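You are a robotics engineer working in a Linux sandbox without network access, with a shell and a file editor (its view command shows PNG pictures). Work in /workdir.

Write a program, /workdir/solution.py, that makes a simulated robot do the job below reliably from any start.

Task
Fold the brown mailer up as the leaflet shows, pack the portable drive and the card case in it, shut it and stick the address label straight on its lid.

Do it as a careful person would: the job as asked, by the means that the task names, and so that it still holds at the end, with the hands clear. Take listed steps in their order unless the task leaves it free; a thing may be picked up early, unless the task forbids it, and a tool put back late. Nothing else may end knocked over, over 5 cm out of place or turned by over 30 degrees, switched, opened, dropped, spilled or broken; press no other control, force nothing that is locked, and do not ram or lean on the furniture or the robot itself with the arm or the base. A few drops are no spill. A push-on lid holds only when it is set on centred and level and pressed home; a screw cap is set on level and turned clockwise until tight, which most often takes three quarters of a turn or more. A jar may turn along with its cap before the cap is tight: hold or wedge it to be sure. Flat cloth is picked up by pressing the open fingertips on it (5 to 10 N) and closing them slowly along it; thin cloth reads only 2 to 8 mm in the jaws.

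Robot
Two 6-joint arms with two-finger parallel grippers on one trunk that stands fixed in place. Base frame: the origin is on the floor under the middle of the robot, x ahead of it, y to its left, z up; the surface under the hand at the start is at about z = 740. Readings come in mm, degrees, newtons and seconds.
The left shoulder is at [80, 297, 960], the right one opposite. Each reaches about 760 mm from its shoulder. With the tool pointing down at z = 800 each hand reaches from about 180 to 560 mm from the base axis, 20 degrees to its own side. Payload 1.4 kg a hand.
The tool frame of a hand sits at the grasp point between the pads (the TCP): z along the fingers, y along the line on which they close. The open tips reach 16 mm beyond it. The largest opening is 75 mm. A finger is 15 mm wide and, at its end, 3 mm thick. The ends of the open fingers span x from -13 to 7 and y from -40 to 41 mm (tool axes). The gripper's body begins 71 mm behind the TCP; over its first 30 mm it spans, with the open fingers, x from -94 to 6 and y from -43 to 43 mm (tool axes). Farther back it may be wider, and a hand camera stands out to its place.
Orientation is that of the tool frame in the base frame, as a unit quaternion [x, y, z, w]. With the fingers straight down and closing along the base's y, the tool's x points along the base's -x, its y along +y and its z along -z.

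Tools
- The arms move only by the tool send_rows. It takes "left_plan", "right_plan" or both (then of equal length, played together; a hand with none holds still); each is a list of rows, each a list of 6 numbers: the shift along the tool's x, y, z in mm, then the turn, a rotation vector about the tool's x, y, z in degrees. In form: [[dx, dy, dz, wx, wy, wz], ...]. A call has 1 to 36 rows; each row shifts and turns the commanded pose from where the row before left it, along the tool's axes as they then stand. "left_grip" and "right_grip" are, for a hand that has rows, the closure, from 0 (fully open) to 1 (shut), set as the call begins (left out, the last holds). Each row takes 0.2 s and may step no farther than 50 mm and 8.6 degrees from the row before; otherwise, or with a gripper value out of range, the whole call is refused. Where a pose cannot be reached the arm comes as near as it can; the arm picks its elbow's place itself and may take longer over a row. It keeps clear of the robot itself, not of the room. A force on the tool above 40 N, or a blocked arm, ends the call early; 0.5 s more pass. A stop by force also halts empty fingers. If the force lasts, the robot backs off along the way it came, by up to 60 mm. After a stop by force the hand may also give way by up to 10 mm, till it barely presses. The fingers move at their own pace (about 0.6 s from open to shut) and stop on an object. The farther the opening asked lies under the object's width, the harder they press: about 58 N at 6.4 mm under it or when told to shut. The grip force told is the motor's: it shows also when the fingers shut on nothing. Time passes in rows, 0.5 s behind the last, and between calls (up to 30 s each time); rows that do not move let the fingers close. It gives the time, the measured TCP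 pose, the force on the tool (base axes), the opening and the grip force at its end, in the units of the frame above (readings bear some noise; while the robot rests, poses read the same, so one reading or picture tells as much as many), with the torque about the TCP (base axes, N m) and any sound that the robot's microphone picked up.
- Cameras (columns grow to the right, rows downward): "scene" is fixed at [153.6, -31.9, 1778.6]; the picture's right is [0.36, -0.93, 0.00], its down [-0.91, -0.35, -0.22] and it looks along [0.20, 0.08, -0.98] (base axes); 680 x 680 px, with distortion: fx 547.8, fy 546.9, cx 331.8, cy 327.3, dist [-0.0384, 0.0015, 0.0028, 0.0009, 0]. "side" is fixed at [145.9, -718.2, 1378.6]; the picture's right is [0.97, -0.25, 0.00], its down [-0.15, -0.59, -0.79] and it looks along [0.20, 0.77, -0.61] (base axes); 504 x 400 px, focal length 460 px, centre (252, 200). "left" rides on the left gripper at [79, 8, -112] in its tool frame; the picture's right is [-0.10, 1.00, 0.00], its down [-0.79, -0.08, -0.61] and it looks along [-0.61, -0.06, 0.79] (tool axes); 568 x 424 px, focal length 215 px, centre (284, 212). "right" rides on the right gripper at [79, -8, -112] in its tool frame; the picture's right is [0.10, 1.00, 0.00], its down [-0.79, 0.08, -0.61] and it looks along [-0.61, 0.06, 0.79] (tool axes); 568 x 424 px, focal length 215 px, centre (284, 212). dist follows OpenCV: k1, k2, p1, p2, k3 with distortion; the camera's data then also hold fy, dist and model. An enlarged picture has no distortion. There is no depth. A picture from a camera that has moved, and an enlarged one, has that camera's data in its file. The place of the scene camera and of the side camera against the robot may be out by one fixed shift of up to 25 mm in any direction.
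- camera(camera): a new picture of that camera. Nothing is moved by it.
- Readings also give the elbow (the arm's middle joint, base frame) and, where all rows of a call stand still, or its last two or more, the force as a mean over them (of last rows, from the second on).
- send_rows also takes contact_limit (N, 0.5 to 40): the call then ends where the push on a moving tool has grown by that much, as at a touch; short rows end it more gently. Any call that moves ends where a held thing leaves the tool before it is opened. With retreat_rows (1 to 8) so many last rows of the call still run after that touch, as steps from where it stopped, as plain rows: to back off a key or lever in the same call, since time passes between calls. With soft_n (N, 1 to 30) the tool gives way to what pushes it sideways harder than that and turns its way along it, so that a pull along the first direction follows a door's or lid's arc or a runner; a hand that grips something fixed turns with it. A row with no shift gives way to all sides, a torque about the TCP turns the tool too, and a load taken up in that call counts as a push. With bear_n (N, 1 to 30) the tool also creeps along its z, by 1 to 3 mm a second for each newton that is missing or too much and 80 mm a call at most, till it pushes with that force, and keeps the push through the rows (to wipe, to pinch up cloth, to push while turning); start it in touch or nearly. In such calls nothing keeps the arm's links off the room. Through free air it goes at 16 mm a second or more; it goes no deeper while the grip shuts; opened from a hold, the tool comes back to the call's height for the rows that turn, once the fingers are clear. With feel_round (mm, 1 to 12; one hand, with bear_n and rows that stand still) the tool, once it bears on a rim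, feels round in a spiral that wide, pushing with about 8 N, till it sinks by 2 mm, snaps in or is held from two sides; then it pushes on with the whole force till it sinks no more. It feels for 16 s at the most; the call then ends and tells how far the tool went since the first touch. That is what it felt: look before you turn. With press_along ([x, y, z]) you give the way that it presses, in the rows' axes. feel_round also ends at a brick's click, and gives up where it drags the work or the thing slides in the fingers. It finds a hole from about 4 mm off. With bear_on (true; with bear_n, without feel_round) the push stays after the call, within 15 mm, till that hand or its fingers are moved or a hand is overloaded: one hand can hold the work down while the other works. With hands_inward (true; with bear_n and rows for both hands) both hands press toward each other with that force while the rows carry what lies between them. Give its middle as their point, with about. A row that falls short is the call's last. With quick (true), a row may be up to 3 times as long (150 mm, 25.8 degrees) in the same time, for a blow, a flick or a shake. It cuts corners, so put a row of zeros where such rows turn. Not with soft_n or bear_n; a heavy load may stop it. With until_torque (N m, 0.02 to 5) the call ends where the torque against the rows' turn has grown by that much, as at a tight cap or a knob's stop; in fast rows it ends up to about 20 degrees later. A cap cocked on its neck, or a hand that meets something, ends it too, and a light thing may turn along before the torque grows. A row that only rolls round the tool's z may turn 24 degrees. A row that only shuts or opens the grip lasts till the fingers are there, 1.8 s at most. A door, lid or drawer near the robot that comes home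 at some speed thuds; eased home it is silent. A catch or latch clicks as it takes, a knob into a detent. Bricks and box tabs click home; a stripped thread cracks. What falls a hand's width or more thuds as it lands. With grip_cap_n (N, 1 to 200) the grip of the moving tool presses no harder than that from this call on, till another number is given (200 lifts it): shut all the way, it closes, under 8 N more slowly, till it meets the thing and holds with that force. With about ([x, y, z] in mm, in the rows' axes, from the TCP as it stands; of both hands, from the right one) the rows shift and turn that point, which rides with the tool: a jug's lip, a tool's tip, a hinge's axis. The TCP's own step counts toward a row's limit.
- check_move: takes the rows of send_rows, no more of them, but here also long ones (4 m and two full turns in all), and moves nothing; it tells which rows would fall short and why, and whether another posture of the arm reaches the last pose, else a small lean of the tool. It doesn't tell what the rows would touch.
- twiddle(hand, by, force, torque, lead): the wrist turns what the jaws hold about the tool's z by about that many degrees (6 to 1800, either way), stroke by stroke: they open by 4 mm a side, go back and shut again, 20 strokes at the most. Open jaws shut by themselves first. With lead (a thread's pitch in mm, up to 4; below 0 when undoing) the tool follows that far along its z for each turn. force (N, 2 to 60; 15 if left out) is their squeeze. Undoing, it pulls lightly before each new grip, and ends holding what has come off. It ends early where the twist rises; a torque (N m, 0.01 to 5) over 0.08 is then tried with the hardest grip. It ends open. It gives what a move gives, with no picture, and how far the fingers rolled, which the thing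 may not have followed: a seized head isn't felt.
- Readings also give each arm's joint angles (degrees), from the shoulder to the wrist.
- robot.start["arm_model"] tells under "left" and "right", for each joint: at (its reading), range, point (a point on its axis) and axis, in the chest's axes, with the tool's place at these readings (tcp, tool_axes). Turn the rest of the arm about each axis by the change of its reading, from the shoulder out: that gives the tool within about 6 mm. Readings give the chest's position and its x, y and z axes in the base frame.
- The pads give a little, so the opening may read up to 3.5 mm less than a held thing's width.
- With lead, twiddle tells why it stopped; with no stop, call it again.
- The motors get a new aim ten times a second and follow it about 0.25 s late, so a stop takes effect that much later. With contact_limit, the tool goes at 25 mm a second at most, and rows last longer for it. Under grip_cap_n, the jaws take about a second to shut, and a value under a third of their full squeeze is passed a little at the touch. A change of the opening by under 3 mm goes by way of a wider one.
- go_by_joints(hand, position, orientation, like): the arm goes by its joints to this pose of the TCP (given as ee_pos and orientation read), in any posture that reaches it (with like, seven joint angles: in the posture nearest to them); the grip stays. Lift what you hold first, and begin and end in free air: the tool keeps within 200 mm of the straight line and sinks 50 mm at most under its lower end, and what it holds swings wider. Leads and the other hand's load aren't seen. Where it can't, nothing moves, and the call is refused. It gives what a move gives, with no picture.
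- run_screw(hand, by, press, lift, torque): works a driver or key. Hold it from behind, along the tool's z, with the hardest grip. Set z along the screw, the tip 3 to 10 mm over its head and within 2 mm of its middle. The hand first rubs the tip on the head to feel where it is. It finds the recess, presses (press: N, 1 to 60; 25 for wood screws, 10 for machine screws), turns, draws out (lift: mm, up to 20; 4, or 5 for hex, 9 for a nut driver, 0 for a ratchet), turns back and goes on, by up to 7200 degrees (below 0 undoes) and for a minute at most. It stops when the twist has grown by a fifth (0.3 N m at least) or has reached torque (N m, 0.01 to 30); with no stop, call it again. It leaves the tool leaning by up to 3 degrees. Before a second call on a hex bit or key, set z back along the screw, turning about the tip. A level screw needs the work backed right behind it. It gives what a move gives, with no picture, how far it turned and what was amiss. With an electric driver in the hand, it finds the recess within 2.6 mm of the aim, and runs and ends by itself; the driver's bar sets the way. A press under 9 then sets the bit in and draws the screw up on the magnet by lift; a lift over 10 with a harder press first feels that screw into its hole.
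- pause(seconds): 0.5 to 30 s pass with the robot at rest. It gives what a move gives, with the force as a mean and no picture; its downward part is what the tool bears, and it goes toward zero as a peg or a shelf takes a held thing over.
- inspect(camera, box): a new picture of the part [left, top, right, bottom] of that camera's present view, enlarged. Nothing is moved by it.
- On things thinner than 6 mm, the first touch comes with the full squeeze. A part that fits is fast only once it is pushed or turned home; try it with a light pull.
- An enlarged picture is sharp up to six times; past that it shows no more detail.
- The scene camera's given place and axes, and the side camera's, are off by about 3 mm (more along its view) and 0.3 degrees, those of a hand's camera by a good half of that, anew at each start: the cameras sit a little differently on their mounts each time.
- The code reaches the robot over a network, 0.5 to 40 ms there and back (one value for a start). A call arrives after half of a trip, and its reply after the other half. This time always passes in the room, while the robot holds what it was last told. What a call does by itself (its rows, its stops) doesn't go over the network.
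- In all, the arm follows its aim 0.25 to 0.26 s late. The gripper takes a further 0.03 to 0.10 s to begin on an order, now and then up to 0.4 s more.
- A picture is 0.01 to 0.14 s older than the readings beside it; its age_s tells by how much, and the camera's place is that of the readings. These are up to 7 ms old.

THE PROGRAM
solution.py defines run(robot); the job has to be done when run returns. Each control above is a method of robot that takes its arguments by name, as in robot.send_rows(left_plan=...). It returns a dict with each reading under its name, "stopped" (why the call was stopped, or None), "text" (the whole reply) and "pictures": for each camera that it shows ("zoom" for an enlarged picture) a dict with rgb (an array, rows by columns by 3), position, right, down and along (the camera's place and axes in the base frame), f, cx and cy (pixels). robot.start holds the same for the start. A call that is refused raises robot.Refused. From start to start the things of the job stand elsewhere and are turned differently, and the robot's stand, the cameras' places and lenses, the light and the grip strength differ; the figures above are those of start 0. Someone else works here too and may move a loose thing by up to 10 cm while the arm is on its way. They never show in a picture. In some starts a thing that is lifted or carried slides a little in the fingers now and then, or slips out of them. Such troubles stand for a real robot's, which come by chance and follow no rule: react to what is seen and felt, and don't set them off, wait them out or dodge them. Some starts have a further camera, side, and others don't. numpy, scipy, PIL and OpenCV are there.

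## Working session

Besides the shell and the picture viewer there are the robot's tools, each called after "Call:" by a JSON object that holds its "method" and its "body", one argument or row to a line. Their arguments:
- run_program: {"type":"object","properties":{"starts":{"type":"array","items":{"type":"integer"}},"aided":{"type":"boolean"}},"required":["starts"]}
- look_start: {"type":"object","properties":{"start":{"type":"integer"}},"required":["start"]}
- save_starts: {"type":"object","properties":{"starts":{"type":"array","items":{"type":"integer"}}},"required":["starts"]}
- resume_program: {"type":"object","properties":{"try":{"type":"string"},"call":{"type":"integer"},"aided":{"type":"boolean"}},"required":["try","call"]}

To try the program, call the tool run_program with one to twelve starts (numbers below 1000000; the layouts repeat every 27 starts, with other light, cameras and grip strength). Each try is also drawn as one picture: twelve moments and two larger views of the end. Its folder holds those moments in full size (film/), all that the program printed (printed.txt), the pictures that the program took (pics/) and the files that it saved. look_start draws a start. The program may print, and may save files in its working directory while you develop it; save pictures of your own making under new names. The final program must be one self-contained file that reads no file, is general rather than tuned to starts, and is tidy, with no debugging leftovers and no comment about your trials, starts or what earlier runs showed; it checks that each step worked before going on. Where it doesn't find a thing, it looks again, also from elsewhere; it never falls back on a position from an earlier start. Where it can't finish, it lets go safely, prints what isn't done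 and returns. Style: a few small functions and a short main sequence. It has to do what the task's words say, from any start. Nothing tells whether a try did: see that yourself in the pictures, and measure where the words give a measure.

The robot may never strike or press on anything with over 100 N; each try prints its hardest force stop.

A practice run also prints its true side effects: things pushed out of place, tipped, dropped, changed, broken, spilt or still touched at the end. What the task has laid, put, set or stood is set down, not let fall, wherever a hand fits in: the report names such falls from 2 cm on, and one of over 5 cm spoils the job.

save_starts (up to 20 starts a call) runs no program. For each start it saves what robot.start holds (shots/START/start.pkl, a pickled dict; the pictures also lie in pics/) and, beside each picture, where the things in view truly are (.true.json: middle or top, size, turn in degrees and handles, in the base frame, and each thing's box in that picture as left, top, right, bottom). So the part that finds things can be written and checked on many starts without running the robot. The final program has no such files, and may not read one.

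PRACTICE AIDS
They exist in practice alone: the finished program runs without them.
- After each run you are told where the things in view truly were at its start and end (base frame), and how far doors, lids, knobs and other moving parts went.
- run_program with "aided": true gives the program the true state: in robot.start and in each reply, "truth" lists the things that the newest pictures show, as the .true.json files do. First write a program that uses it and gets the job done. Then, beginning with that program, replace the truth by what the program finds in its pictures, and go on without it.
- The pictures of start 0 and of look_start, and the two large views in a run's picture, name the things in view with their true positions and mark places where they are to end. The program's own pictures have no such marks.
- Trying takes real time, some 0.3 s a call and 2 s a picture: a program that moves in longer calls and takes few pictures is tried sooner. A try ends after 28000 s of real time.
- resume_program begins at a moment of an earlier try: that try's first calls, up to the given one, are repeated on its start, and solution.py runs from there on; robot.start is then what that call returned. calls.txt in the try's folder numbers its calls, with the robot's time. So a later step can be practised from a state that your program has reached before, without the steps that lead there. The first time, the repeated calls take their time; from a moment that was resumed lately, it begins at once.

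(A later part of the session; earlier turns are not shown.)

```bash
cd /workdir; cat dev/g_lid.py dev/h_main.py dev/z_dev.py; cat build.py
```

```text
# ---------------------------------------------------------------- packing

def inside_box(rig, thing):
    """Looks into the box. Tells whether the thing lies in its place there."""
    slot = rig.mailer @ pose((*SLOTS[thing], 0))
    for lean in (-15, -28):
        go(rig, 1, (-25, SLOTS[thing][1], 105, 0, lean, 0), grip=0)
        share, place = find_block(rig.view(1), thing, (*slot[:2, 3], heading_of(slot)), (30, 50, 24), 2.5); say(rig, thing, 'in box', share, place)
        if share > FOUND:
            return True
    return False


def put_in(rig, thing):
    goal = rig.mailer @ pose((*SLOTS[thing], 0))

    def way_in(end):
        shifts = ((-44, 230 - SLOTS[thing][1], 35), (-35, 175 - SLOTS[thing][1], 85), (-15, 0, 85), (-8, 0, 55), (0, 0, 22))
        return [pose(rig.mailer[:3, :3] @ shift) @ end for shift in shifts]

    go(rig, 1, (-40, 230, 130, 0, -28, 0))
    if not way_for([rig.places[thing]], PACKING_LEANS):
        set_aside(rig, thing)
    carry(rig, thing, (*goal[:2, 3], heading_of(goal)), PACKING_LEANS, way_in)


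def pack(rig):
    bring(rig, "lid")
    for thing in SLOTS:
        for _ in range(TRIES):
            attempt(rig, put_in, thing)
            if inside_box(rig, thing):
                break
            see(rig)
            locate_loose(rig, thing)
        else:
            raise Stuck(f"the {thing} cannot be put in")
    see(rig)


# ---------------------------------------------------------------- the lid

LID_END = 244.6


def lid_slope(rig):
    return 180 - rig.angles["back"] - rig.angles["lid"]


def pin_load(rig, s):
    """Holds the box down by what is packed in it."""
    go(rig, s, (-50, 120, 130, -30, -25, 15), (-15, 32, 110, 0, -34, 14), (-15, 32, 45, 0, -34, 14), grip=1, grip_cap_n=200)
    rig.rests[s] = rig.touch(s, rig.at(s, -15, 32, 22, 0, -34, 14), lowest=-25), TIP
    rig.move({s: [rig.bearing(s, 16)]}, step=12)
    confirm(rig, -s)


def leave_load(rig, s):
    let_up(rig, s)
    go(rig, s, (-50, 120, 130, -30, -25, 15))


def bend_flap(rig):
    """Pinches the tuck flap by its corner and turns it over while the lid leans back."""
    def held(slope, flap, out=0.0):
        T = folded({**rig.angles, "lid": 180 - rig.angles["back"] - slope, "flap": flap})["flap"]
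        return rig.mailer @ T @ beside_card(1, (LID_END + 38, 62, HALF), -48) @ pose((0, 0, -out))

    bring(rig, "lid")
    pin_load(rig, -1)
    slope, flap = lid_slope(rig), rig.angles["flap"]
    rig.move({1: [rig.at(1, 40, 190, 235, -90, 0, 35), held(slope, flap, 50)]}, grip=0.5)
    rig.move({1: [held(slope, flap)]}, step=12)
    rig.grip(1, 1, force=45); say(rig, 1, 'pinched')
    rig.move({1: [held(*stage) for stage in ((102, max(25, flap)), (112, 55), (120, 85), (124, 116))]}, step=10); tr(rig, -1, 'bent')
    rig.move({1: [held(*stage) for stage in ((110, 85), (97, 64), (84, 56), (90, 56))]}, step=15)
    rig.grip(1, 0.6)
    rig.move({1: [held(90, 56, 70), rig.at(1, 20, 230, 230, -80, 0, 30)]}, step=20)
    go(rig, 1, READY)
    leave_load(rig, -1)


def crimp_wing(rig, s):
    """One finger pushes a wing round its crease, with a wide swing since the lid gives way;
    then the jaws squeeze the fold till it has set beyond square."""
    def jaws(ahead, beyond, opening=52.0, force=0.0):
        lid = rig.mailer @ folded(rig.angles)["lid"]
        tip = vec(182, (WING + beyond) * s, HALF + ahead - opening / 2)
        push = force * unit(vec(0, -ahead * s, max(beyond, 0) + 1e-3))
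        T = within_reach(s, lid @ beside_card(s, tip, -28) @ pose(-TIP), Z, 12)
        return rig.pushing(s, T, (inv(rig.mailer) @ lid)[:3, :3] @ push * (1, s, 1))

    bring(rig, "lid")
    pin_load(rig, -s)
    rig.move({s: [jaws(-18, 78), jaws(-20, 40)]}, grip=1 - 52 / 75, grip_cap_n=200)
    swing = ((22, 38, 1.5), (43, 30, 2.5), (48, 15, 3.5), (43, -4, 4))
    rig.move({s: [jaws(ahead, beyond, force=force) for ahead, beyond, force in swing]}, step=8)
    rig.move({s: [jaws(35, -17, 40, 4)]}, step=3, grip=1 - 40 / 75)
    for opening in (29, 18, 8):
        rig.move({s: [jaws(opening - 4, -24, opening)]}, step=3, grip=1 - opening / 75)
    dwell(rig, 20); tr(rig, s, 'squeezed')
    rig.move({s: [jaws(35, -15, 42), jaws(35, 15, 42), jaws(35, 15, 42) @ pose((0, 0, -60))]}, step=8, grip=1 - 42 / 75)
    go(rig, s, READY)
    leave_load(rig, -s)


def fold_lid(rig):
    fold(rig, "flap", 48, bend_flap, {"flap": 57, "lid": 0, "back": rig.angles["back"]})
    for s in HAND:
        fold(rig, ("wing", s), 88, lambda rig: crimp_wing(rig, s), {("wing", s): 97, "lid": 0, "back": rig.angles["back"]})


def back_stop(rig, s):
    """Plants the fingertips on the table behind the box."""
    go(rig, s, (85, 160, 70, 0, 0, 35), (88, 28, 25, 0, 4, 39), (75, 28, 20, 0, 7, 39), grip=1, step=25)
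    rig.rests[s] = rig.touch(s, rig.at(s, 73, 28, 3, 0, 7, 39)), TIP
    rig.move({s: [rig.bearing(s, 15)]}, step=12)
    confirm(rig, -s)


def on_lid(rig, slope, flap, below):
    """The left hand's aim at which one fingertip holds the tuck flap at this angle, so far below its crease,
    and the other one lies on the lid."""
    poses = folded({**rig.angles, "lid": 180 - rig.angles["back"] - slope, "flap": flap})
    tilt = min(slope - np.degrees(np.arcsin((below * sind(flap) + HALF) / 46)), 10)
    tip = apply(poses["flap"], (LID_END + below, -22, 0)) + 4.5 * Z
    T = about(tip, Y * tilt) @ hand(tip[0] + 23, tip[1], tip[2], -90, 0, 38 + 0.25 * slope)
    spring = (flap - rig.angles["flap"]) / 6 * np.clip((below - 16) / 14, 0, 1)
    return rig.pushing(1, rig.mailer @ T, spring * poses["flap"][:3, 2] + 1.5 * poses["lid"][:3, 2])


def dab(rig, places, force):
    """Presses straight down on the shut lid with the left hand's fingertips, at one place after another."""
    def finger(x, y):
        return rig.at(1, x, y, HEIGHT + 3, 0, -20, 28)

    rig.move({1: [raised(finger(*places[0]), 60), raised(finger(*places[0]), 25)]}, grip=1, grip_cap_n=200)
    level = (rig.touch(1, finger(*places[0]), start=15) - finger(*places[0]))[2, 3]
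    for i, place in enumerate(places):
        T = raised(finger(*place), level)
        way = [raised(rig.rests[1][0], 7), raised(T, 7)] if i else []
        rig.rests[1] = T, TIP
        rig.move({1: way + [rig.bearing(1, force)]}, step=6, wait=2)


def tuck_lid(rig):
    """Brings the lid down while a fingertip curls its flap in behind the front wall."""
    bring(rig, "lid")
    back_stop(rig, -1)
    rest = rig.angles["flap"]
    T = on_lid(rig, lid_slope(rig), rest, 30)
    go(rig, 1, (30, 200, 225, -90, 0, 50), grip=1 - 46 / 75)
    rig.move({1: [raised(T, 25), T]}, step=15)
    way = ((75, rest + 4, 30), (58, rest + 8, 30), (47, rest + 13, 30), (41, 88, 30), (36, 104, 30), (29, 106, 30),
           (22, 106, 30), (14, 100, 28), (8, 88, 16), (3, 86, 6), (-3, 86, -4))
    for stage in (stage for stage in way if stage[0] < lid_slope(rig)):
        rig.move({1: [on_lid(rig, *stage)]}, step=6); say(rig, 1, str(stage))
        need(rig.load(1) < 20 or stage[0] < 5, "the lid jams on the box")
    dwell(rig, 20); tr(rig, -1, 'shut')
    rig.move({1: [raised(rig.aimed(1), 60)]}, step=5)
    go(rig, 1, READY)
    let_up(rig, -1, 20)
    go(rig, -1, (88, 28, 25, 0, 4, 39), (85, 160, 70, 0, 0, 35))


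def shut(rig):
    closed = {"lid": 88, "back": 90, "flap": 90, ("wing", 1): 92, ("wing", -1): 92}
    fold(rig, "lid", 78, tuck_lid, closed, {"lid": 45, "back": 88, "flap": 60})
    dab(rig, [(-40, 0)], 9)
    dwell(rig, 10)
    let_up(rig, 1, 60)
    see(rig, closed)
    need(lid_slope(rig) < 6, "the lid does not stay down")


# ---------------------------------------------------------------- the label

LABEL_SPOT = pose((0, -20, HEIGHT + 3.5))


def push(rig, goal):
    """Pushes the shut box along by its front wall."""
    go(rig, 1, (-90, 0, 110, 0, -12, 0), (-88, 0, 46, 0, -22, 0), grip=0)
    rig.move({1: [rig.at(1, -74, 0, 46, 0, -24, 0), goal @ hand(-70, 0, 46, 0, -30, 0)]}, step=8); say(rig, 1, 'pushed')
    rig.move({1: [goal @ hand(-95, 0, 48, 0, -30, 0), goal @ hand(-90, 0, 120, 0, -15, 0)]}, step=15)
    rig.mean[FAULTS["mailer"]] = *goal[:2, 3], heading_of(goal)


def on_label(L, way, ahead=0.0, up=0.0):
    """The right hand, nearly level, on the near edge of a label that lies at L; or so far from there."""
    pitch, swivel = way
    return L @ pose((ahead - 29, 0, up), turn(Y * pitch) @ turn(Z * swivel) @ np.stack([Y, Z, X], 1)) @ pose(-TIP)


def label_pose(rig):
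    return raised(on_table(*rig.places["label"]), THINGS["label"][0][3])


def label_shows(rig, place, spans, lift=0.0, cameras=(-1, "scene")):
    """The best sighting of the label near a place, and how clear it is."""
    return max((find_block(rig.view(camera, vec(*place[:2], TABLE + 70), 150), "label", place, spans, lift)
                for camera in cameras), key=lambda found: found[0])


def take_label(rig):
    """Pinches the edge that stands out from the feeder and peels the label off. Returns the way it is held."""
    PEEL = ((-10, 6), (-25, 30), (-35, 75))
    L = label_pose(rig)
    way = roomiest(-1, [(pitch, swivel) for pitch in (28, 35, 42) for swivel in (20, 10, 0, 30, -10, -20)],
                   lambda way: [on_label(L, way, *step) for step in ((-40, 3), (0, 0), *PEEL)]
                   + [on_label(rig.mailer @ LABEL_SPOT, way, *step) for step in ((14, 55), (1, 5), (-46, 25))])
    rig.move({-1: [within_reach(-1, L @ hand(-70, 0, 80, 0, -15, 0))]}, grip=0)
    share, place = label_shows(rig, rig.places["label"], (110, 110, 24), cameras=[-1]); say(rig, 'label', -1, share, place)
    need(share > FOUND, "the label is not where it was seen")
    rig.places["label"] = place
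    L = label_pose(rig)
    rig.move({-1: [on_label(L, way, -40, 60)]}, grip=0.6)
    rig.reach(-1, on_label(L, way, -40, 3))
    rig.reach(-1, on_label(L, way), step=8); tr(rig, -1, 'round label')
    rig.grip(-1, 1, force=20)
    rig.move({-1: [on_label(L, way, *step) for step in PEEL]}, step=5); tr(rig, -1, 'peeled')
    return way


def lay_label(rig, way):
    """Lets the label's far edge down on the lid and rolls the rest after it. The other hand pins it
    while the jaws slide off, and then presses it on strip by strip."""
    L = rig.mailer @ LABEL_SPOT
    rig.move({-1: [on_label(L, way, 0, 100)]}, step=20, carrying=True)
    rig.reach(-1, on_label(L, way, 14, 55), step=20, carrying=True); tr(rig, 1, 'hover')
    offset = rig.aimed(-1) @ inv(on_label(L, way, 14, 55))
    rig.move({-1: [offset @ on_label(L, way, *step) for step in ((13, 42), (9, 32), (5, 21), (2, 11), (1, 5))]}, step=4); say(rig, -1, 'laid')
    dab(rig, [(25, -20)], 9); tr(rig, 1, 'pinned')
    rig.move({-1: [offset @ on_label(L, way, 3, 7)]}, step=4, grip=1 - 6 / 75, wait=3)
    rig.move({-1: [offset @ on_label(L, way, *step) for step in ((-7, 8), (-16, 9), (-26, 11), (-46, 25))]}, step=3); tr(rig, 1, 'out')
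    rig.move({-1: [on_label(L, way, -50, 70), rig.at(-1, *READY)]})
    let_up(rig, 1, 20)
    dab(rig, [(x, -20) for x in (28, 39, 17, 6, -6, -17, -28, -39)], 9)
    let_up(rig, 1, 60)


def stick_label(rig):
    bring(rig, "label", push, 25)
    lay_label(rig, take_label(rig))
    see(rig)
    spot = rig.mailer @ LABEL_SPOT
    share, place = label_shows(rig, (*spot[:2, 3], heading_of(spot)), (30, 30, 24), -9); say(rig, 'label', 'on lid', share, place - (*spot[:2, 3], heading_of(spot)))
    need(share > FOUND and abs(place[2] - heading_of(spot)) < 8, "the label does not lie straight on the lid")


# ---------------------------------------------------------------- the job

JOB = (("finding the things", survey), ("making room", clear_bench), ("raising the front and back walls", raise_walls),
       ("turning the ears in", turn_ears), ("closing the side walls", close_sides), ("packing", pack),
       ("folding the lid's flap and wings", fold_lid), ("shutting the lid", shut), ("sticking the label on", stick_label))


def run(robot):
    rig = Rig(robot)
    for i, (_, step) in enumerate(JOB):
        try:
            step(rig)
        except (Stuck, Beaten) as reason:
            withdraw(rig)
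            print(f"Stopped, as {reason}. Not done:", ", ".join(what for what, _ in JOB[i:]))
            return


# ================================================================ development harness
import sys, pickle, os, glob, time, traceback, builtins
np.set_printoptions(precision=1, suppress=True, linewidth=200)
LOGF=open('log.txt','w',buffering=1); T0=time.time()
def log(*a): builtins.print(*a,file=LOGF)
def print(*a): log('>>',*a); builtins.print(*a)
SHORT={'front wall':'front','back wall':'back','lid':'lid','tuck flap':'flap'}
for _s,_n in ((1,'left '),(-1,'right ')):
    SHORT.update({_n+'front ear':('front ear',_s),_n+'back ear':('back ear',_s),_n+'lid wing':('wing',_s),_n+'outer wall':('outer',_s),_n+'wall top':('top',_s),_n+'inner wall':('inner',_s)})
def nm(k): return k if isinstance(k,str) else ''.join(w[0] for w in k[0].split())+('L' if k[1]>0 else 'R')
def caller():
    return '/'.join([f.name for f in traceback.extract_stack() if f.name in globals() and f.name not in ('run','attempt','fold','go','caller','log','say','tr','peek','report','dev_look','dev_see','see','confirm','dev_attempt','_attempt')][-2:])
class Counter:
    def __init__(s,robot,n=0): s.r=robot; s.n=n; s.start=robot.start; s.Refused=robot.Refused; s.truth={}; s.fresh={}
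    def __getattr__(s,name):
        f=getattr(s.r,name)
        def call(**kw):
            r=f(**kw); s.n+=1
            for l in r.get('text','').split('\n'):
                if name not in ('camera','inspect') and not l.startswith(('time_s','left_','right_','chest','left joints allow','right joints allow','truth','stops so far')) and 'mean' not in l and l.strip(): log('  TXT',s.n,caller(),l[:200])
            if 'left_wrist_force' in r and max(np.linalg.norm(r[h+'_wrist_force']) for h in ('left','right'))>35: log('  F',s.n,caller(),*[np.round(r[h+'_wrist_force']).astype(int) for h in ('left','right')])
            if r.get('pictures'):
                for t in r.get('truth',[]): s.truth[t['name']]=t; s.fresh[t['name']]=t
            return r
        return call
def true_angles(d): return {SHORT[k[13:]]:t['now'] for k,t in d.items() if k[13:] in SHORT and 'now' in t}
def report(rig,tag='',share=None):
    R=rig.robot; ta=true_angles(R.fresh); m=R.fresh.get('brown mailer'); R.fresh={}; last=R.__dict__.setdefault('last',{})
    wrong=lambda k: share is not None and k in ta and abs(ta[k]-rig.angles[k])>3.5
    keys=[k for k in ta if wrong(k) or abs(ta[k]-last.get(k,0))>2.5]; last.update({k:ta[k] for k in keys})
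    log(R.n,tag,'' if share is None else 'q%.2f'%share,'' if not m else 'box %.0f %.0f %.0f err %.0f %.0f %.0f%s'%(*rig.mean[44:47],*(rig.mean[44:46]-m['centre'][:2]),wrap(rig.mean[46]-m['yaw']-90,180),' TILT%s'%m['tilt'] if m['tilt']>0 else ''),' '.join(('%s=%.0f(seen %.0f)'%(nm(k),ta[k],rig.angles[k]) if wrong(k) else '%s=%.0f'%(nm(k),ta[k])) for k in keys),'' if ta or share is None else ' '.join('%s~%.0f'%(nm(k),a) for k,a in rig.angles.items() if abs(a)>3))
def overlay(rig,v):
    im=v.rgb[...,::-1].astype(np.float32); im=np.clip(im*110/im.mean(),0,255).astype(np.uint8)
    poses=folded(rig.angles); T=inv(v.T)@rig.mailer
    for n,p in PANELS.items():
        P=apply(T@poses[n],p[3])
        if P[:,2].min()>10: cv2.polylines(im,[(np.clip(v.pixels(P),-5000,5000)*16).astype(np.int32)],True,(0,255,0),1,cv2.LINE_AA,4)
    cs,_=cv2.findContours((v.clear<.5).astype(np.uint8),cv2.RETR_LIST,cv2.CHAIN_APPROX_SIMPLE); cv2.drawContours(im,cs,-1,(0,0,255),1)
    return im
def state(rig):
    d={k:v for k,v in rig.__dict__.items() if k not in ('robot','views')}; d['n']=rig.robot.n; d['truth']=rig.robot.truth; d['job']=globals().get('JOBI',0)
    d['scene']={k:(v.shape if k=='rgb' else v) for k,v in rig.scene.__dict__.items() if k not in ('log','warmth','light','clear')}; d['reply']={k:v for k,v in rig.reply.items() if k!='pictures'}
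    return d
_view=Rig.view
def dev_view(rig,*a,**k):
    v=_view(rig,*a,**k); v.n=rig.robot.n
    if not globals().get('MOCK'):
        im=v.rgb[...,::-1].astype(np.float32); cv2.imwrite('r%04d_%s.jpg'%(v.n,v.camera),np.clip(im*110/im.mean(),0,255).astype(np.uint8))
    return v
Rig.view=dev_view
_look=Rig.look
def dev_look(rig,cameras,*a,**kw):
    before=pickle.dumps(state(rig)); ok=_look(rig,cameras,*a,**kw); ta=true_angles(rig.robot.fresh); m=rig.robot.fresh.get('brown mailer'); report(rig,'look '+caller(),rig.share)
    for v in rig.views: cv2.imwrite('o%04d_%s.jpg'%(v.n,v.camera),overlay(rig,v))
    if ta: pickle.dump(dict(before=before,a=a,kw=kw,ta=ta,m=m,caller=caller(),views=[{k:(cv2.imencode('.png',x)[1] if k=='rgb' else np.packbits(x>.5) if k=='clear' else x) for k,x in v.__dict__.items() if k not in ('log','warmth','light')} for v in rig.views]),open('look%04d.pkl'%rig.robot.n,'wb'))
    return ok
Rig.look=dev_look
_see=see
def see(rig,*a,**k):
    _see(rig,*a,**k); ck(rig)
def peek(rig,tag='',cams=('scene',)):
    if globals().get('MOCK'): return
    for c in cams: rig.view(c,apply(rig.mailer,(20,0,40)),300)
    report(rig,tag)
def say(rig,s,tag='',*more):
    if isinstance(s,str):
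        t=[t for k,t in rig.robot.truth.items() if s in k and k.count(' ')<2]
        return log(rig.robot.n,s,tag,'%.2f'%more[0],np.array(more[1]),'true',t and (t[0]['centre'],t[0]['yaw']))
    if globals().get('MOCK'): return
    v=hand_values(inv(rig.mailer)@rig.where(s))*[1,s,1,s,1,s]; a=hand_values(inv(rig.mailer)@rig.aimed(s))*[1,s,1,s,1,s]; I=lambda x:' '.join('%.0f'%y for y in x)
    if more: return log(rig.robot.n,' ',tag,'short','%.1f %.1f %.1f'%tuple(rig.short(s,more[0])@rig.mailer[:3,:3]*[1,s,1]),'F',I(rig.felt(s)),'other',I(rig.felt(-s)))
    log(rig.robot.n,tag,HAND[s][0],'at',I(v),'lag',I((a-v)[:3]),'F',I(rig.felt(s)),'w',rig.opening(s))
def tr(rig,s,tag):
    if globals().get('MOCK') or not TRACE: return
    peek(rig,'  %s F%s w%s'%(tag,[int(rig.load(k)) for k in HAND],[rig.opening(k) for k in HAND]),[s])
def ck(rig,name=None):
    if not globals().get('MOCK'): pickle.dump(state(rig),open('ck_%s.pkl'%(name or rig.robot.n),'wb'))
def load_rig(robot):
    RESUME=None
    if robot.start.get('time_s',1)>0 and not globals().get('MOCK'):
        m=re.search(r'start(\d+)',os.getcwd()); RESUME=RESUMES[m[1]] if len(RESUMES)>1 else list(RESUMES.values())[0]
    if not RESUME:
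        rig=Rig(Counter(robot)); rig.robot.truth={t['name']:t for t in robot.start.get('truth',[])}; return rig
    global JOBI
    d=pickle.load(open(RESUME,'rb')); JOBI=d.pop('job'); rig=Rig.__new__(Rig); rig.robot=Counter(robot,d.pop('n')); rig.robot.truth=d.pop('truth'); rig.__dict__.update(d); rig.rests={k:(T,TIP if (p==TIP).all() else BAR) for k,(T,p) in rig.rests.items()}
    rig.scene=View.__new__(View); rig.scene.__dict__.update(d['scene']); rig.scene.rgb=np.zeros(rig.scene.rgb,np.uint8); return rig
JOBI=0; FAILS=[0]
_withdraw=withdraw
def withdraw(rig):
    FAILS[0]+=1
    if FAILS[0]>MAXFAIL and not globals().get('MOCK'): raise Beaten('dev: too many failures')
    _withdraw(rig)
def run(robot):
    global JOBI
    rig=load_rig(robot)
    for JOBI in range(JOBI,min(len(JOB),UNTIL)):
        what,step=JOB[JOBI]; log('==',JOBI,what,rig.robot.n,'t=%.0f real %.0f cpu %.0f'%(rig.reply['time_s'],time.time()-T0,time.process_time())); ck(rig,'job%d'%JOBI)
        try: step(rig)
        except (Stuck,Beaten) as reason: peek(rig,'end'); print('Not done:',what,reason,'call',rig.robot.n,'real %.0f'%(time.time()-T0)); return
    JOBI+=1; ck(rig,'job%d'%JOBI); print('done: calls %d t=%.0f real %.0f cpu %.0f'%(rig.robot.n,rig.reply['time_s'],time.time()-T0,time.process_time()))
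"""build.py [until=N] [trace=0] [from=RUN:START/CK] [exp=name]: development build; build.py final: the program alone"""
import sys,glob,pickle,re
core=''.join(open(f).read() for f in sorted(glob.glob('/workdir/dev/[a-h]_*.py')))
if sys.argv[1:]==['final']: open('/workdir/solution.py','w').write(re.sub(r'; (tr|ck|say|peek)\(.*','',core))
else:
    o=dict(a.split('=') for a in sys.argv[1:]); res={}
    for item in filter(None,o.get('from','').split(',')):
        r,c=item.split('/'); r,st=(r.split(':')+[''])[:2]
        d=glob.glob('/workdir/runs/%03d_start%s'%(int(r),st or '*'))[0]; res[st]=f'{d}/ck_{c}.pkl'; k=pickle.load(open(res[st],'rb')); print('resume',d.split('/')[-1],'call',k['n'],'job',k['job'])
    open('/workdir/solution.py','w').write(core+f'\nRESUMES={res!r}\nUNTIL={o.get("until",99)}\nMAXFAIL={o.get("fails",3)}\nTRACE={o.get("trace",1)}\n'+open('/workdir/dev/z_dev.py').read()+(open(f'/workdir/dev/{o["exp"]}.py').read() if 'exp' in o else ''))
```

```bash
cd /workdir; cat runs/079_start10/log.txt | cut -c1-220
```

```text
== 0 finding the things 0 t=0 real 0 cpu 0
2 mailer 1 0.68 [394.  -44.   -2.5] true ([397.0, -44.0, 741.0], -90.0)
6 look survey/calibrate q0.97 box 387 -44 -0 err -10 -0 -0  
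9 look survey/calibrate q0.99 box 387 -42 -0 err -10 2 -0  
12 look survey/calibrate q0.98 box 387 -44 -0 err -10 0 -0  
15 look survey/calibrate q0.98 box 388 -44 -0 err -9 0 -0  
19 look survey/calibrate q0.96 box 393 -44 -0 err -4 -0 -0  
22 look survey/calibrate q0.98 box 393 -44 -0 err -4 0 -0  
25 look survey/calibrate q0.98 box 394 -43 -0 err -3 1 -0  
28 look survey/calibrate q0.98 box 394 -44 -0 err -3 -0 -0  
32 look survey/calibrate q0.99 box 393 -45 -0 err -4 -1 -0  
34 leaflet 1 0.82 [736. -52.   0.] true []
36 drive 1 0.87 [356.7 286.7 -14. ] true ([362.0, 283.0, 749.0], -15.0)
38 card case 1 0.51 [578. 214. -33.] true ([584.0, 210.0, 748.0], 147.0)
40 label -1 0.31 [ 518.7 -400.7   -1. ] true ([527.0, -394.0, 815.0], -88.0)
41 label scene 0.80 [ 523.3 -393.3    2. ] true ([527.0, -394.0, 815.0], -88.0)
== 1 making room 41 t=48 real 54 cpu 9
41 card case goal 25.00 [570. 278.   0.] true ([584.0, 210.0, 748.0], 147.0)
43 card case 1 0.57 [578.7 214.6 -33. ] true ([584.0, 210.0, 748.0], 147.0)
46 gripped l at 185 261 4 -33 -24 15 lag -0 -1 0 F 1 0 2 w 45.0
55 set l at 175 324 1 -0 -28 0 lag 1 -0 -0 F -4 1 1 w 54.3
58 card case 1 0.64 [572. 278.   0.] true ([579.0, 276.0, 748.0], 179.0)
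58 drive goal 23.00 [570. 358.   0.] true ([362.0, 283.0, 749.0], -15.0)
60 drive 1 0.70 [357.4 284.7 -15. ] true ([362.0, 283.0, 749.0], -15.0)
64 gripped l at -37 329 4 -15 -27 7 lag 0 -1 1 F -0 1 1 w 53.5
  TXT 65 set_aside/carry stopped in row 15 (left hand): the held thing left the tool; the commanded pose is now the measured one
>> set_aside: stopped in row 15 (left hand): the held thing left the tool; the commanded pose is now the measured one
66 stuck  box 393 -45 -0 err -4 -1 -0  
70 drive goal 23.00 [570. 358.   0.] true ([567.0, 355.0, 749.0], 6.0)
72 drive 1 -0.14 [461.9 299.2 -13. ] true ([567.0, 355.0, 749.0], 6.0)
74 drive 1 0.65 [558.6 359.3   7. ] true ([567.0, 355.0, 749.0], 6.0)
76 drive 1 0.56 [560.7 357.3   6. ] true ([567.0, 355.0, 749.0], 6.0)
79 gripped l at 167 403 5 6 -28 -3 lag -0 -0 -1 F -1 0 2 w 53.4
88 set l at 175 404 0 0 -27 0 lag 1 -0 -0 F 0 -0 1 w 62.6
91 drive 1 0.54 [569.4 358.    0. ] true ([576.0, 355.0, 749.0], 0.0)
95 look clear_bench q0.99 box 393 -45 -0 err -4 -1 -0  
== 2 raising the front and back walls 95 t=111 real 103 cpu 12
112 towed 0 l at 6 129 3 -91 -2 19 lag -10 14 -5 F 1 -3 8 w 0.0
112 towed r at 5 153 1 -90 -2 12 lag -9 -11 -4 F 2 4 9 w 0.0
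113 towed 0 l at 2 140 3 -91 -2 19 lag -13 15 -6 F 3 -3 8 w 0.0
113 towed r at -0 142 1 -90 -2 12 lag -9 -12 -4 F 0 4 6 w 0.0
122 look lift_wing/bring q0.98 box 388 -30 -1 err -4 -1 0  
134 look lift_wing/hold_down q0.98 box 390 -29 -1 err -4 -1 0  
144   touched short 1.7 -6.1 0.0 F -1 1 8 other -1 0 17
145   at edge short 4.2 6.8 -0.7 F 1 10 10 other -1 5 16
146   0 short 3.3 6.7 -1.4 F -3 10 4 other -2 5 18
147   2 short 3.2 6.7 0.0 F -1 9 2 other -2 5 19
148   4 short 2.8 6.6 1.1 F 1 7 -1 other -2 5 20
149   7 short 2.5 6.6 0.9 F 4 7 -0 other -2 4 19
150   12 short 2.8 5.9 2.5 F 1 7 -1 other -2 5 18
151   20 short 2.5 5.3 3.0 F -0 9 -1 other -1 5 19
152   30 short 2.9 4.7 2.7 F -4 10 1 other -1 5 18
153   40 short 6.4 32.1 -6.4 F -5 2 2 other -2 5 20
161 look raise_walls/tip_front q0.98 box 390 -29 -1 err -4 -1 0  
172 look lift_wing/hold_down q0.98 box 392 -28 -0 err -4 -1 1 wL=10 
182   touched short 0.4 -5.8 0.0 F -1 0 8 other -1 1 19
183   at edge short 3.8 8.3 -0.9 F -3 11 8 other -1 5 20
184   0 short 2.5 8.4 -1.7 F -5 11 4 other -1 5 20
185   2 short 2.1 8.4 -0.9 F 2 7 4 other -1 5 19
186   4 short 2.0 7.9 0.8 F 2 7 1 other -2 5 19
187   7 short 2.0 8.6 1.1 F 3 7 1 other -1 5 20
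188   12 short 2.1 8.7 0.4 F 2 7 1 other -1 6 19
189   20 short 2.2 10.3 -1.7 F -6 7 3 other -1 3 18
190   30 short 2.2 11.9 0.1 F 1 6 2 other -3 5 20
191   40 short 2.1 14.6 -1.2 F 1 5 4 other 0 4 18
199 look raise_walls/tip_front q0.98 box 392 -28 -0 err -4 -1 1  
209 look tip_front/hold_down q0.98 box 392 -28 -0 err -4 -1 1  
212   at wing F[0, 18] w[29.9, 0.0]  box 392 -28 -0 err -4 -1 1 wL=28 
213 pinched l at 202 96 13 11 -25 49 lag 2 -1 3 F -1 1 -1 w 2.5
214   10 0 push 1.0 out 0.0 short -0.9 -0.3 2.5 F 4 -1 -2 other -1 1 18
215   22 0 push 1.3 out 0.5 short -0.9 -0.9 2.0 F 2 -1 -3 other -1 -0 20
216   35 0 push 1.6 out 0.3 short -0.4 -0.1 0.5 F 4 -1 -2 other -1 0 19
217   48 0 push 1.7 out 0.5 short -1.3 -0.9 0.6 F 4 -0 -1 other 1 -0 19
218   60 0 push 1.8 out 0.6 short -1.2 -1.1 -1.2 F 4 -0 -0 other -0 -1 17
219   tipped F[0, 17] w[2.6, 0.0]  box 392 -28 -0 err 24 -1 -0 TILT57 wL=31 front=57 back=4 
230 look raise_walls q0.95 box 357 -32 14 err -4 -1 1 wL=24 
239 look lift_back/hold_down q0.97 box 357 -32 14 err -4 -1 1 front=27 back=-0 
242   at wing F[1, 25] w[29.6, 0.0]  box 357 -32 14 err -4 -1 1 wL=28 
243 pinched l at 203 97 14 11 -25 49 lag -0 -3 2 F 1 1 0 w 2.3
244   0 16 push 0.5 out 0.0 short -3.1 -1.3 1.8 F 2 -3 -4 other -4 1 25
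245   0 32 push 1.4 out -0.3 short -2.9 -2.0 2.4 F 3 -1 -3 other -4 1 25
246   0 49 push 2.4 out -0.5 short -4.7 -2.0 1.4 F 3 1 -2 other -3 1 24
247   0 65 push 3.4 out -0.8 short -5.6 -1.6 -0.3 F 4 5 2 other -3 2 24
248   0 82 push 4.6 out -0.3 short -4.4 -1.4 -3.2 F 5 9 6 other -4 2 25
249   0 98 push 5.6 out 1.3 short -0.8 -0.4 -4.6 F 2 13 17 other -3 1 24
250   0 98 push 5.8 out 5.8 short 4.2 -1.0 -5.5 F 1 7 7 other -5 2 26
251   up F[7, 26] w[2.9, 0.0]  box 357 -32 14 err -5 -1 1 wL=-3 back=97 
261 look raise_walls q0.90 box 358 -33 14 err -4 -2 1 wL=13 
278 towed 0 l at -18 135 3 -89 4 18 lag 14 10 -4 F -5 -2 14 w 0.0
278 towed r at 15 146 2 -91 -4 14 lag -19 -4 -4 F 4 2 5 w 0.0
289 towed 10 l at 1 141 3 -91 -4 13 lag -17 -6 -5 F 1 3 5 w 0.0
289 towed r at 1 141 1 -89 4 15 lag 16 -1 -4 F -2 1 11 w 0.0
298 look set_front/bring q0.92 box 405 -24 1 err -4 -1 -0  
308 look set_front/hold_down q0.94 box 405 -24 1 err -4 -1 -0 back=47 
311   over F[14, 19] w[0.0, 0.0]  box 405 -24 1 err -8 -4 3 front=141 feL=-12 feR=-12 
320 look raise_walls q0.85 box 409 -22 -2 err -4 -2 0  
331 look set_back/hold_down q0.85 box 409 -22 -2 err -4 -2 0  
334   at wing F[0, 18] w[41.2, 74.3]  box 409 -22 -2 err -4 -2 0  
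335 pinched l at 149 102 102 -31 -21 65 lag 3 0 -2 F 1 -0 1 w 2.7
336   0 62 push 0.7 out 0.0 short -1.6 1.9 -6.8 F 4 0 1 other 2 0 17
337   0 76 push 1.1 out 0.5 short -1.9 2.7 -8.3 F 2 3 2 other 3 1 17
338   0 91 push 1.8 out 0.9 short -1.5 1.8 -7.3 F -0 6 5 other 3 -0 18
339   0 105 push 2.6 out 2.0 short 1.2 -0.6 -5.3 F 2 7 7 other 1 1 18
340   0 119 push 3.3 out 3.4 short 3.4 -1.8 -3.5 F 1 8 6 other 2 0 18
341   0 134 push 3.8 out 4.3 short 4.6 -2.3 -1.7 F -0 6 8 other 3 0 17
342   0 148 push 4.2 out 5.6 short 1.1 -1.0 -8.2 F -0 7 7 other 3 1 19
343   0 148 push 4.9 out 6.4 short 1.9 -0.9 -7.3 F -2 8 9 other 2 0 16
344   over F[8, 16] w[2.6, 74.3]  box 409 -22 -2 err -5 0 0 wL=-27 beR=-8 beL=-8 lid=11 
354 look raise_walls q0.88 box 414 -24 -3 err -4 -1 -0 wL=3 
== 3 turning the ears in 354 t=483 real 630 cpu 34
364 look pin_floor/hold_down q0.90 box 414 -24 -3 err -4 -1 -0 front=86 back=84 lid=1 
367   over F[0, 20] w[0.0, 0.1]  box 414 -24 -3 err -4 -1 -0 beL=134 back=80 
375 look turn_ears q0.88 box 414 -24 -3 err -4 -1 -0  
384 look pin_floor/hold_down q0.86 box 414 -24 -3 err -4 -1 -0 beL=80 
387   over F[1, 19] w[0.0, 0.1]  box 414 -24 -3 err -4 -1 -0 feL=137 front=81 
395 look turn_ears q0.88 box 414 -24 -3 err -5 -1 -0 feL=82 
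413 towed 0 l at 9 124 3 -91 -2 20 lag -13 19 -6 F 1 -3 11 w 0.0
413 towed r at -0 153 2 -90 -1 13 lag -4 -11 -4 F -1 2 4 w 0.1
418 towed 4 l at -1 142 3 -92 -6 19 lag -28 15 -7 F 4 -3 9 w 0.0
418 towed r at 2 138 2 -90 1 16 lag 2 5 -5 F -1 -2 9 w 0.1
427 look turn_ear/bring q0.90 box 403 50 -1 err -4 -1 0  
435 look pin_floor/hold_down q0.91 box 403 50 -1 err -5 -1 0  
438   over F[19, 2] w[0.0, 0.1]  box 403 50 -1 err -5 -2 0 beR=136 
446 look turn_ears q0.88 box 404 50 -1 err -4 -1 0  
455 look pin_floor/hold_down q0.88 box 404 50 -1 err -4 -1 0 beR=81 
458   over F[25, 0] w[0.0, 0.1]  box 404 50 -1 err -4 -1 0 feR=133 
466 look turn_ears q0.87 box 404 50 -1 err -5 -1 0 feR=80 
== 4 closing the side walls 466 t=729 real 972 cpu 45
474 look pin_floor/hold_down q0.88 box 404 50 -1 err -5 -1 0  
482   touched short -1.6 -6.8 -0.0 F -2 1 5 other -2 1 22
483   at edge short 0.9 5.5 -0.5 F -2 12 8 other -3 6 21
484   0 short 0.3 5.8 -1.1 F -2 13 7 other -2 6 22
485   2 short -0.4 5.9 0.7 F -0 12 -1 other -3 6 23
486   4 short 0.0 6.0 1.2 F 1 12 -1 other -2 6 22
487   7 short -0.6 5.8 0.3 F -0 13 -1 other -2 7 22
488   12 short -0.4 5.0 0.9 F -1 11 -0 other -2 7 22
489   20 short -0.3 5.0 0.3 F -2 11 2 other -3 7 21
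490   30 short -0.1 4.0 1.9 F -1 13 3 other -2 6 21
491   40 short -0.5 4.0 0.4 F -2 10 4 other -2 7 20
492   50 short -0.2 7.6 -2.0 F -2 10 10 other -1 6 21
500 look close_sides/close_side q0.87 box 404 50 -1 err -5 -1 0 iR=21(seen 9) tR=-0(seen 9) 
508 look pin_floor/hold_down q0.84 box 405 50 -1 err -4 -1 0 iR=21(seen 10) 
517   touched short -1.6 -7.6 -0.0 F -2 2 6 other -3 2 25
518   at edge short 0.5 9.7 -1.2 F -3 11 8 other -2 7 24
519   0 short -0.8 9.7 -1.8 F -2 9 3 other -3 8 24
520   2 short -0.7 10.1 -0.2 F -1 11 1 other -3 7 24
521   4 short -0.9 10.3 -0.5 F -2 7 2 other -2 8 24
522   7 short -1.0 10.9 -0.8 F -3 9 3 other -3 7 24
523   12 short -2.3 21.4 -5.3 F -1 6 3 other -1 7 24
532   touched short -1.9 -7.3 -0.0 F -2 2 9 other -3 1 25
533   at edge short -0.2 8.8 -1.6 F -0 11 9 other -2 9 22
534   0 short -1.3 9.1 -1.9 F -2 9 5 other -2 7 22
535   2 short -1.3 9.1 -0.5 F -0 10 1 other -1 7 22
536   4 short -1.3 9.3 -0.8 F 2 8 -0 other -1 5 21
537   7 short -1.3 10.2 -1.5 F -1 9 2 other -1 7 22
538   12 short -1.9 20.7 -5.1 F -1 5 2 other -1 7 21
546   touched short -1.7 -7.7 -0.0 F -1 2 5 other -4 2 26
547   at edge short 0.3 9.4 -1.1 F -3 9 8 other -4 6 23
548   0 short -0.2 10.1 -1.7 F -2 10 3 other -3 6 24
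549   2 short -0.4 10.1 -1.1 F 1 10 1 other -2 7 23
550   4 short -0.5 10.6 -0.2 F 0 10 3 other -3 7 23
551   7 short -0.6 11.5 -0.6 F -1 10 2 other -2 7 23
552   12 short -1.7 20.3 -4.0 F -2 6 2 other -3 7 23
560 look close_sides/close_side q0.86 box 405 50 -1 err -5 -1 0 iR=22(seen 11) tR=1(seen 10) 
568 look pin_floor/hold_down q0.85 box 405 50 -1 err -5 -1 0 iR=22(seen 11) 
584   swept F[26, 0] w[0.0, 0.0]  box 405 50 -1 err -5 -1 0 iR=42 tR=11 oR=56 
587   narrowed F[25, 3] w[0.0, 27.8]  box 405 50 -1 err -5 -1 0 tR=14 iR=72 beR=90 oR=90 feR=90 
591 (88, 58, 28, 7) r at 31 93 56 -1 -46 28 lag -15 6 -17 F -0 -0 5 w 27.8
592 (90, 50, 20, 6) r at 31 92 49 -0 -46 21 lag -13 7 -14 F -0 1 5 w 27.8
593 (92, 41, 10, 4) r at 33 88 44 -0 -46 12 lag -10 8 -11 F -2 0 6 w 27.7
594 (95, 32, 0, 2) r at 38 88 41 1 -48 3 lag -12 8 -13 F -2 -1 7 w 28.0
  TXT 598 close_side/latch_side stopped in row 2 (right hand): the held thing left the tool; the commanded pose is now the measured one
  TXT 599 close_side/latch_side stopped in row 2 (right hand): the held thing left the tool; the commanded pose is now the measured one
606   held 37 F[0, 26] w[0.0, 13.1]  box 405 50 -1 err -14 -3 2 iR=107 tR=69 back=83 
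616   held 27 F[0, 24] w[0.0, 9.6]  box 405 50 -1 err -6 -1 1 iR=103 tR=78 front=84 
  TXT 617 close_side/latch_side heard: click, click
626 look close_sides q0.88 box 406 50 -2 err -5 -1 0 tR=80(seen 93) iR=99(seen 93) 
633 towed 0 l at -7 -0 5 0 -33 1 lag -11 6 -8 F -2 1 14 w 0.0
633 towed r at -12 228 131 -27 -7 28 lag -1 2 -1 F -2 -0 1 w 29.5
639 towed 5 l at -7 -1 5 1 -32 4 lag -9 20 -7 F -2 -4 7 w 0.0
639 towed r at -11 229 133 -27 -7 28 lag -2 1 -3 F -1 -0 1 w 29.5
646 look curl_side/bring q0.89 box 410 -15 -1 err -6 -1 0 tR=80(seen 94) iR=100(seen 94) 
656 look pin_floor/hold_down q0.86 box 411 -15 -1 err -5 -1 0 iR=100(seen 94) feR=90(seen 86) tR=80(seen 94) front=84(seen 88) 
663   touched short 0.8 -6.4 -0.0 F -2 0 9 other -0 -1 16
664   at edge short 1.6 -0.9 0.5 F -2 17 21 other 0 6 14
665   0 short 0.8 4.0 -0.6 F -2 13 14 other 1 5 13
666   2 short 0.6 4.1 1.3 F -4 13 8 other 1 7 16
667   4 short 0.4 4.1 2.8 F -1 12 1 other -1 6 17
668   7 short -0.1 3.9 3.0 F -1 12 -2 other 1 5 16
669   12 short 0.5 3.4 3.9 F 0 13 -0 other -0 6 16
670   20 short 0.5 2.9 3.3 F 0 12 2 other 1 6 15
671   30 short 0.5 2.0 3.2 F -1 14 4 other 1 6 15
672   40 short 0.5 1.1 2.8 F -1 13 5 other 0 6 15
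673   50 short 0.5 2.6 1.1 F -4 12 11 other 1 5 13
681 look close_sides/close_side q0.87 box 411 -14 -1 err -5 -0 0 iL=18(seen 9) tL=-0(seen 7) tR=80(seen 94) feR=90(seen 86) iR=100(seen 94) 
691 look pin_floor/hold_down q0.85 box 412 -14 -0 err -4 -1 1 iR=100(seen 94) feR=90(seen 86) tR=80(seen 94) beR=90(seen 86) iL=18(seen 9) 
699   touched short 1.8 -6.2 -0.0 F -3 2 12 other -0 0 17
700   at edge short 2.4 -1.0 0.0 F -3 15 19 other 0 6 16
701   0 short 1.7 7.2 -1.5 F -2 14 11 other 0 5 16
702   2 short 1.6 7.2 0.3 F -2 11 3 other -1 6 18
703   4 short 1.3 7.0 1.7 F -1 11 1 other 0 7 17
704   7 short 0.8 7.5 1.4 F -0 11 1 other 1 6 17
705   12 short 1.0 7.9 1.5 F 0 11 1 other -0 5 17
706   20 short 2.1 27.6 -5.5 F -1 1 -0 other 0 6 18
713   touched short 0.6 -7.0 -0.1 F -2 1 5 other -0 -0 17
714   at edge short 2.3 7.1 -0.6 F -2 13 15 other 0 5 13
715   0 short 2.0 7.5 -0.9 F -2 14 10 other 0 5 13
716   2 short 1.7 7.3 0.7 F 1 11 5 other -0 6 16
717   4 short 1.4 7.2 1.9 F 0 10 2 other 1 6 15
718   7 short 1.2 8.1 1.2 F -3 11 2 other 1 6 15
719   12 short 0.9 8.9 0.9 F -1 12 2 other 1 6 15
720   20 short 1.3 22.8 -4.0 F -1 6 2 other 1 5 14
727   touched short 1.3 -7.4 -0.0 F -0 2 6 other -1 1 20
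728   at edge short 2.9 7.6 -0.3 F -0 13 13 other 0 5 16
729   0 short 2.3 7.5 -0.6 F -4 12 10 other 0 5 16
730   2 short 2.0 7.8 0.8 F -2 10 3 other -0 5 18
731   4 short 1.9 8.0 1.4 F 1 11 0 other -0 6 18
732   7 short 1.9 8.5 0.3 F 0 10 2 other -1 6 17
733   12 short 1.6 8.9 1.1 F -1 10 2 other -0 5 17
734   20 short 2.0 22.8 -3.7 F 0 5 2 other -1 6 16
742 look close_sides/close_side q0.86 box 412 -15 -1 err -5 -1 0 tR=80(seen 95) feR=90(seen 85) iR=100(seen 93) 
752 look pin_floor/hold_down q0.88 box 412 -15 -1 err -5 -1 0 iR=100(seen 93) feR=90(seen 85) tR=80(seen 95) beR=90(seen 86) front=84(seen 89) 
767   swept F[-1, 19] w[0.0, 0.0]  box 412 -15 -1 err -5 -1 0 iL=32 tL=9 beL=85 
770   narrowed F[3, 19] w[27.6, 0.0]  box 412 -15 -1 err -5 -1 0 tL=36 iL=54 beL=90 oL=90 feL=90 
774 (88, 58, 28, 7) l at 29 89 59 -0 -46 28 lag -13 8 -20 F 1 -0 4 w 27.6
775 (90, 50, 20, 6) l at 27 91 50 0 -46 20 lag -10 7 -14 F -0 -1 5 w 27.8
776 (92, 41, 10, 4) l at 28 90 42 0 -46 11 lag -6 6 -9 F -1 0 4 w 27.8
777 (95, 32, 0, 2) l at 30 91 34 0 -46 2 lag -4 6 -6 F -1 1 3 w 27.8
  TXT 778 close_side/latch_side stopped in row 3 (left hand): the held thing left the tool; the commanded pose is now the measured one
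787   held 32 F[25, 0] w[12.9, 0.0]  box 412 -15 -1 err -6 1 1 iL=106 tL=70 
  TXT 790 close_side/latch_side stopped in row 8 (left hand): the held thing left the tool; the commanded pose is now the measured one
800   held 37 F[24, 0] w[8.6, 0.0]  box 412 -15 -1 err -8 4 -1 iL=110 
  TXT 801 close_side/latch_side heard: click, click
810 look close_sides q0.88 box 411 -18 -1 err -6 -1 0 tR=79(seen 95) tL=85(seen 78) feR=90(seen 85) feL=90(seen 84) iR=100(seen 93) iL=95 beR=90(seen 86) 
== 5 packing 810 t=1140 real 1632 cpu 64
818 towed 0 l at 1 -4 5 1 -34 1 lag -18 10 -10 F 3 -0 4 w 0.0
818 towed r at -16 230 130 -26 -7 28 lag 0 -0 -0 F 3 1 0 w 0.0
820 towed 1 l at -6 -0 5 1 -34 0 lag -18 5 -12 F 1 2 6 w 0.0
820 towed r at -17 232 130 -26 -8 28 lag 1 -1 0 F 0 1 -0 w 0.0
827 look pack/bring q0.88 box 404 -20 -1 err -5 -1 0 tL=85(seen 77) tR=79(seen 95) feL=90(seen 84) feR=90(seen 86) beL=90(seen 84) iR=100(seen 93) 
830 drive 1 0.66 [570.1 355.3   0. ] true ([576.0, 355.0, 749.0], 0.0)
834 gripped l at 161 377 6 1 -28 -0 lag -2 2 -3 F -1 -0 -0 w 53.5
846 set l at 7 -30 5 0 -28 -0 lag -3 2 -5 F -0 0 4 w 61.8
849 drive in box 0.76 [411.8 -49.6  -0.8] true ([414.0, -51.0, 752.0], -1.0)
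852 card case 1 0.80 [574.  276.7  -1. ] true ([579.0, 276.0, 748.0], 179.0)
856 gripped l at 167 299 5 -0 -28 0 lag -2 0 -3 F -2 0 1 w 45.4
867 set l at 5 36 6 0 -28 -0 lag -1 -1 -3 F -2 1 2 w 54.5
870 card case in box 0.66 [411.4  14.   -0.8] true ([414.0, 14.0, 751.0], 179.0)
874 look pack q0.86 box 403 -20 -1 err -6 -1 0 tR=79(seen 94) iR=100(seen 93) tL=85(seen 76) beL=90(seen 83) feL=90(seen 83) 
== 6 folding the lid's flap and wings 874 t=1216 real 1741 cpu 67
882 look bend_flap/pin_load q0.85 box 405 -21 -1 err -4 -2 0 iR=100(seen 93) tR=79(seen 94) beR=90(seen 86) feL=90(seen 83) tL=85(seen 76) 
885 pinched l at 83 52 212 -88 5 42 lag -1 -0 -3 F -2 1 -1 w 2.0
887   bent F[2, 14] w[2.1, 0.0]  box 405 -21 -1 err -7 -1 1 flap=115 lid=-28 
898 look fold_lid q0.87 box 406 -20 -2 err -5 -0 0 tL=85(seen 75) tR=79(seen 95) feL=90(seen 84) feR=90(seen 86) iR=100(seen 94) beR=90(seen 86) 
908 look crimp_wing/pin_load q0.85 box 408 -21 -2 err -3 -1 0 front=84(seen 88) iR=100(seen 93) feR=90(seen 86) tR=79(seen 95) beR=90(seen 85) feL=90(seen 83) lid=2 tL=85(seen 75) 
916   squeezed F[0, 12] w[8.0, 0.0]  box 408 -21 -2 err -3 -1 0 wL=168 lid=-2 
925 look fold_lid q0.85 box 406 -21 -2 err -5 -1 0 tL=84(seen 75) tR=79(seen 95) wL=101 feL=90(seen 84) feR=90(seen 86) iR=100(seen 94) beL=90(seen 84) 
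936 look crimp_wing/pin_load q0.79 box 408 -19 -2 err -5 1 -0 feL=90(seen 84) tL=84(seen 75) beL=90(seen 84) iR=100(seen 94) feR=90(seen 85) tR=79(seen 95) 
944   squeezed F[11, 0] w[0.2, 7.2]  box 408 -19 -2 err -3 -0 1 wR=171 flap=51 
953 look fold_lid q0.85 box 405 -19 -3 err -6 -0 -0 tR=79(seen 95) wR=103 tL=84(seen 74) feL=90(seen 84) feR=90(seen 85) iR=100(seen 93) beR=90(seen 85) 
== 7 shutting the lid 953 t=1363 real 2003 cpu 74
965 look tuck_lid/back_stop q0.85 box 405 -20 -3 err -6 -1 -0 beR=90(seen 86) iR=100(seen 93) tR=79(seen 95) feR=90(seen 86) beL=90(seen 84) 
968 (75, np.float64(53.64517880620909), 30) l at 28 -24 195 -84 7 58 lag -2 3 -6 F 5 -0 2 w 45.6
969 (58, np.float64(57.64517880620909), 30) l at -4 -24 170 -86 8 53 lag -4 4 -7 F 3 -2 2 w 45.7
970 (47, np.float64(62.64517880620909), 30) l at -21 -23 147 -86 7 50 lag -2 5 -7 F 3 -1 2 w 45.7
971 (41, 88, 30) l at -19 -18 124 -91 -2 47 lag 8 4 -4 F -0 0 2 w 46.0
972 (36, 104, 30) l at -8 -18 113 -93 -6 46 lag 15 3 -1 F -3 0 4 w 46.0
973 (29, 106, 30) l at -9 -18 103 -96 -12 45 lag 16 2 3 F -3 -0 3 w 46.0
974 (22, 106, 30) l at -11 -19 95 -98 -18 44 lag 14 2 4 F -3 0 2 w 46.0
975 (14, 100, 28) l at -18 -19 85 -100 -23 42 lag 8 2 1 F -2 -0 2 w 45.6
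976 (8, 88, 16) l at -25 -25 81 -96 -14 41 lag -10 5 -10 F 1 -0 3 w 45.6
977 (3, 86, 6) l at -25 -25 76 -93 -6 40 lag -8 5 -8 F -1 0 2 w 45.5
978 (-3, 86, -4) l at -26 -25 70 -91 -0 38 lag -5 5 -6 F -2 1 2 w 45.5
980   shut F[1, 11] w[45.5, 0.1]  box 405 -20 -3 err -21 1 2 back=91 lid=88 flap=91 
989 look shut q0.90 box 415 -22 -7 err -3 -2 -0 tR=78(seen 94) tL=84(seen 74) feL=90(seen 82) iR=101(seen 92) wR=102(seen 91) iL=96(seen 92) wL=99(seen 92) 
1010 look shut q0.92 box 415 -22 -7 err -3 -2 -0 tR=78(seen 94) tL=84(seen 74) feL=90(seen 81) iR=101(seen 92) iL=96(seen 92) wL=99(seen 92) wR=102(seen 91) 
== 8 sticking the label on 1010 t=1459 real 2131 cpu 78
1012 pushed l at 7 -17 48 19 -28 -10 lag 2 0 -3 F -2 3 -0 w 74.9
1017 look stick_label/bring q0.90 box 493 -21 11 err -3 -1 0 tL=84(seen 73) tR=78(seen 93) beL=90(seen 82) iL=96(seen 92) feR=90(seen 86) wL=99(seen 92) feL=90(seen 82) iR=101(seen 92) 
1019 label -1 0.79 [ 522. -396.    2.] true ([527.0, -394.0, 815.0], -88.0)
1024   round label F[0, 1] w[74.9, 30.4]  box 493 -21 11 err -3 -1 0 lid=91 
1027   peeled F[0, -1] w[74.9, 0.1]  box 493 -21 11 err -3 -1 0  
1031   hover F[0, 0] w[74.9, 0.1]  box 493 -21 11 err -3 -1 0 flap=88 
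1032 laid r at -27 21 71 78 -59 25 lag -1 -2 -3 F 0 -1 -0 w 0.1
1046   pinned F[8, 0] w[0.0, 0.1]  box 493 -21 11 err -3 -0 0  
1049   out F[8, -1] w[0.0, 6.6]  box 493 -21 11 err -3 -0 0  
1079 look stick_label q0.91 box 495 -25 11 err -4 -2 0 tL=84(seen 73) tR=78(seen 93) feR=90(seen 86) beL=90(seen 83) iL=96(seen 92) iR=101(seen 92) wL=99(seen 92) wR=102(seen 91) feL=90(seen 83) 
1081 label on lid 0.76 [ 1.4  2.7 -1. ] true ([505.0, -43.0, 804.0], -80.0)
>> done: calls 1081 t=1564 real 2263 cpu 82
```

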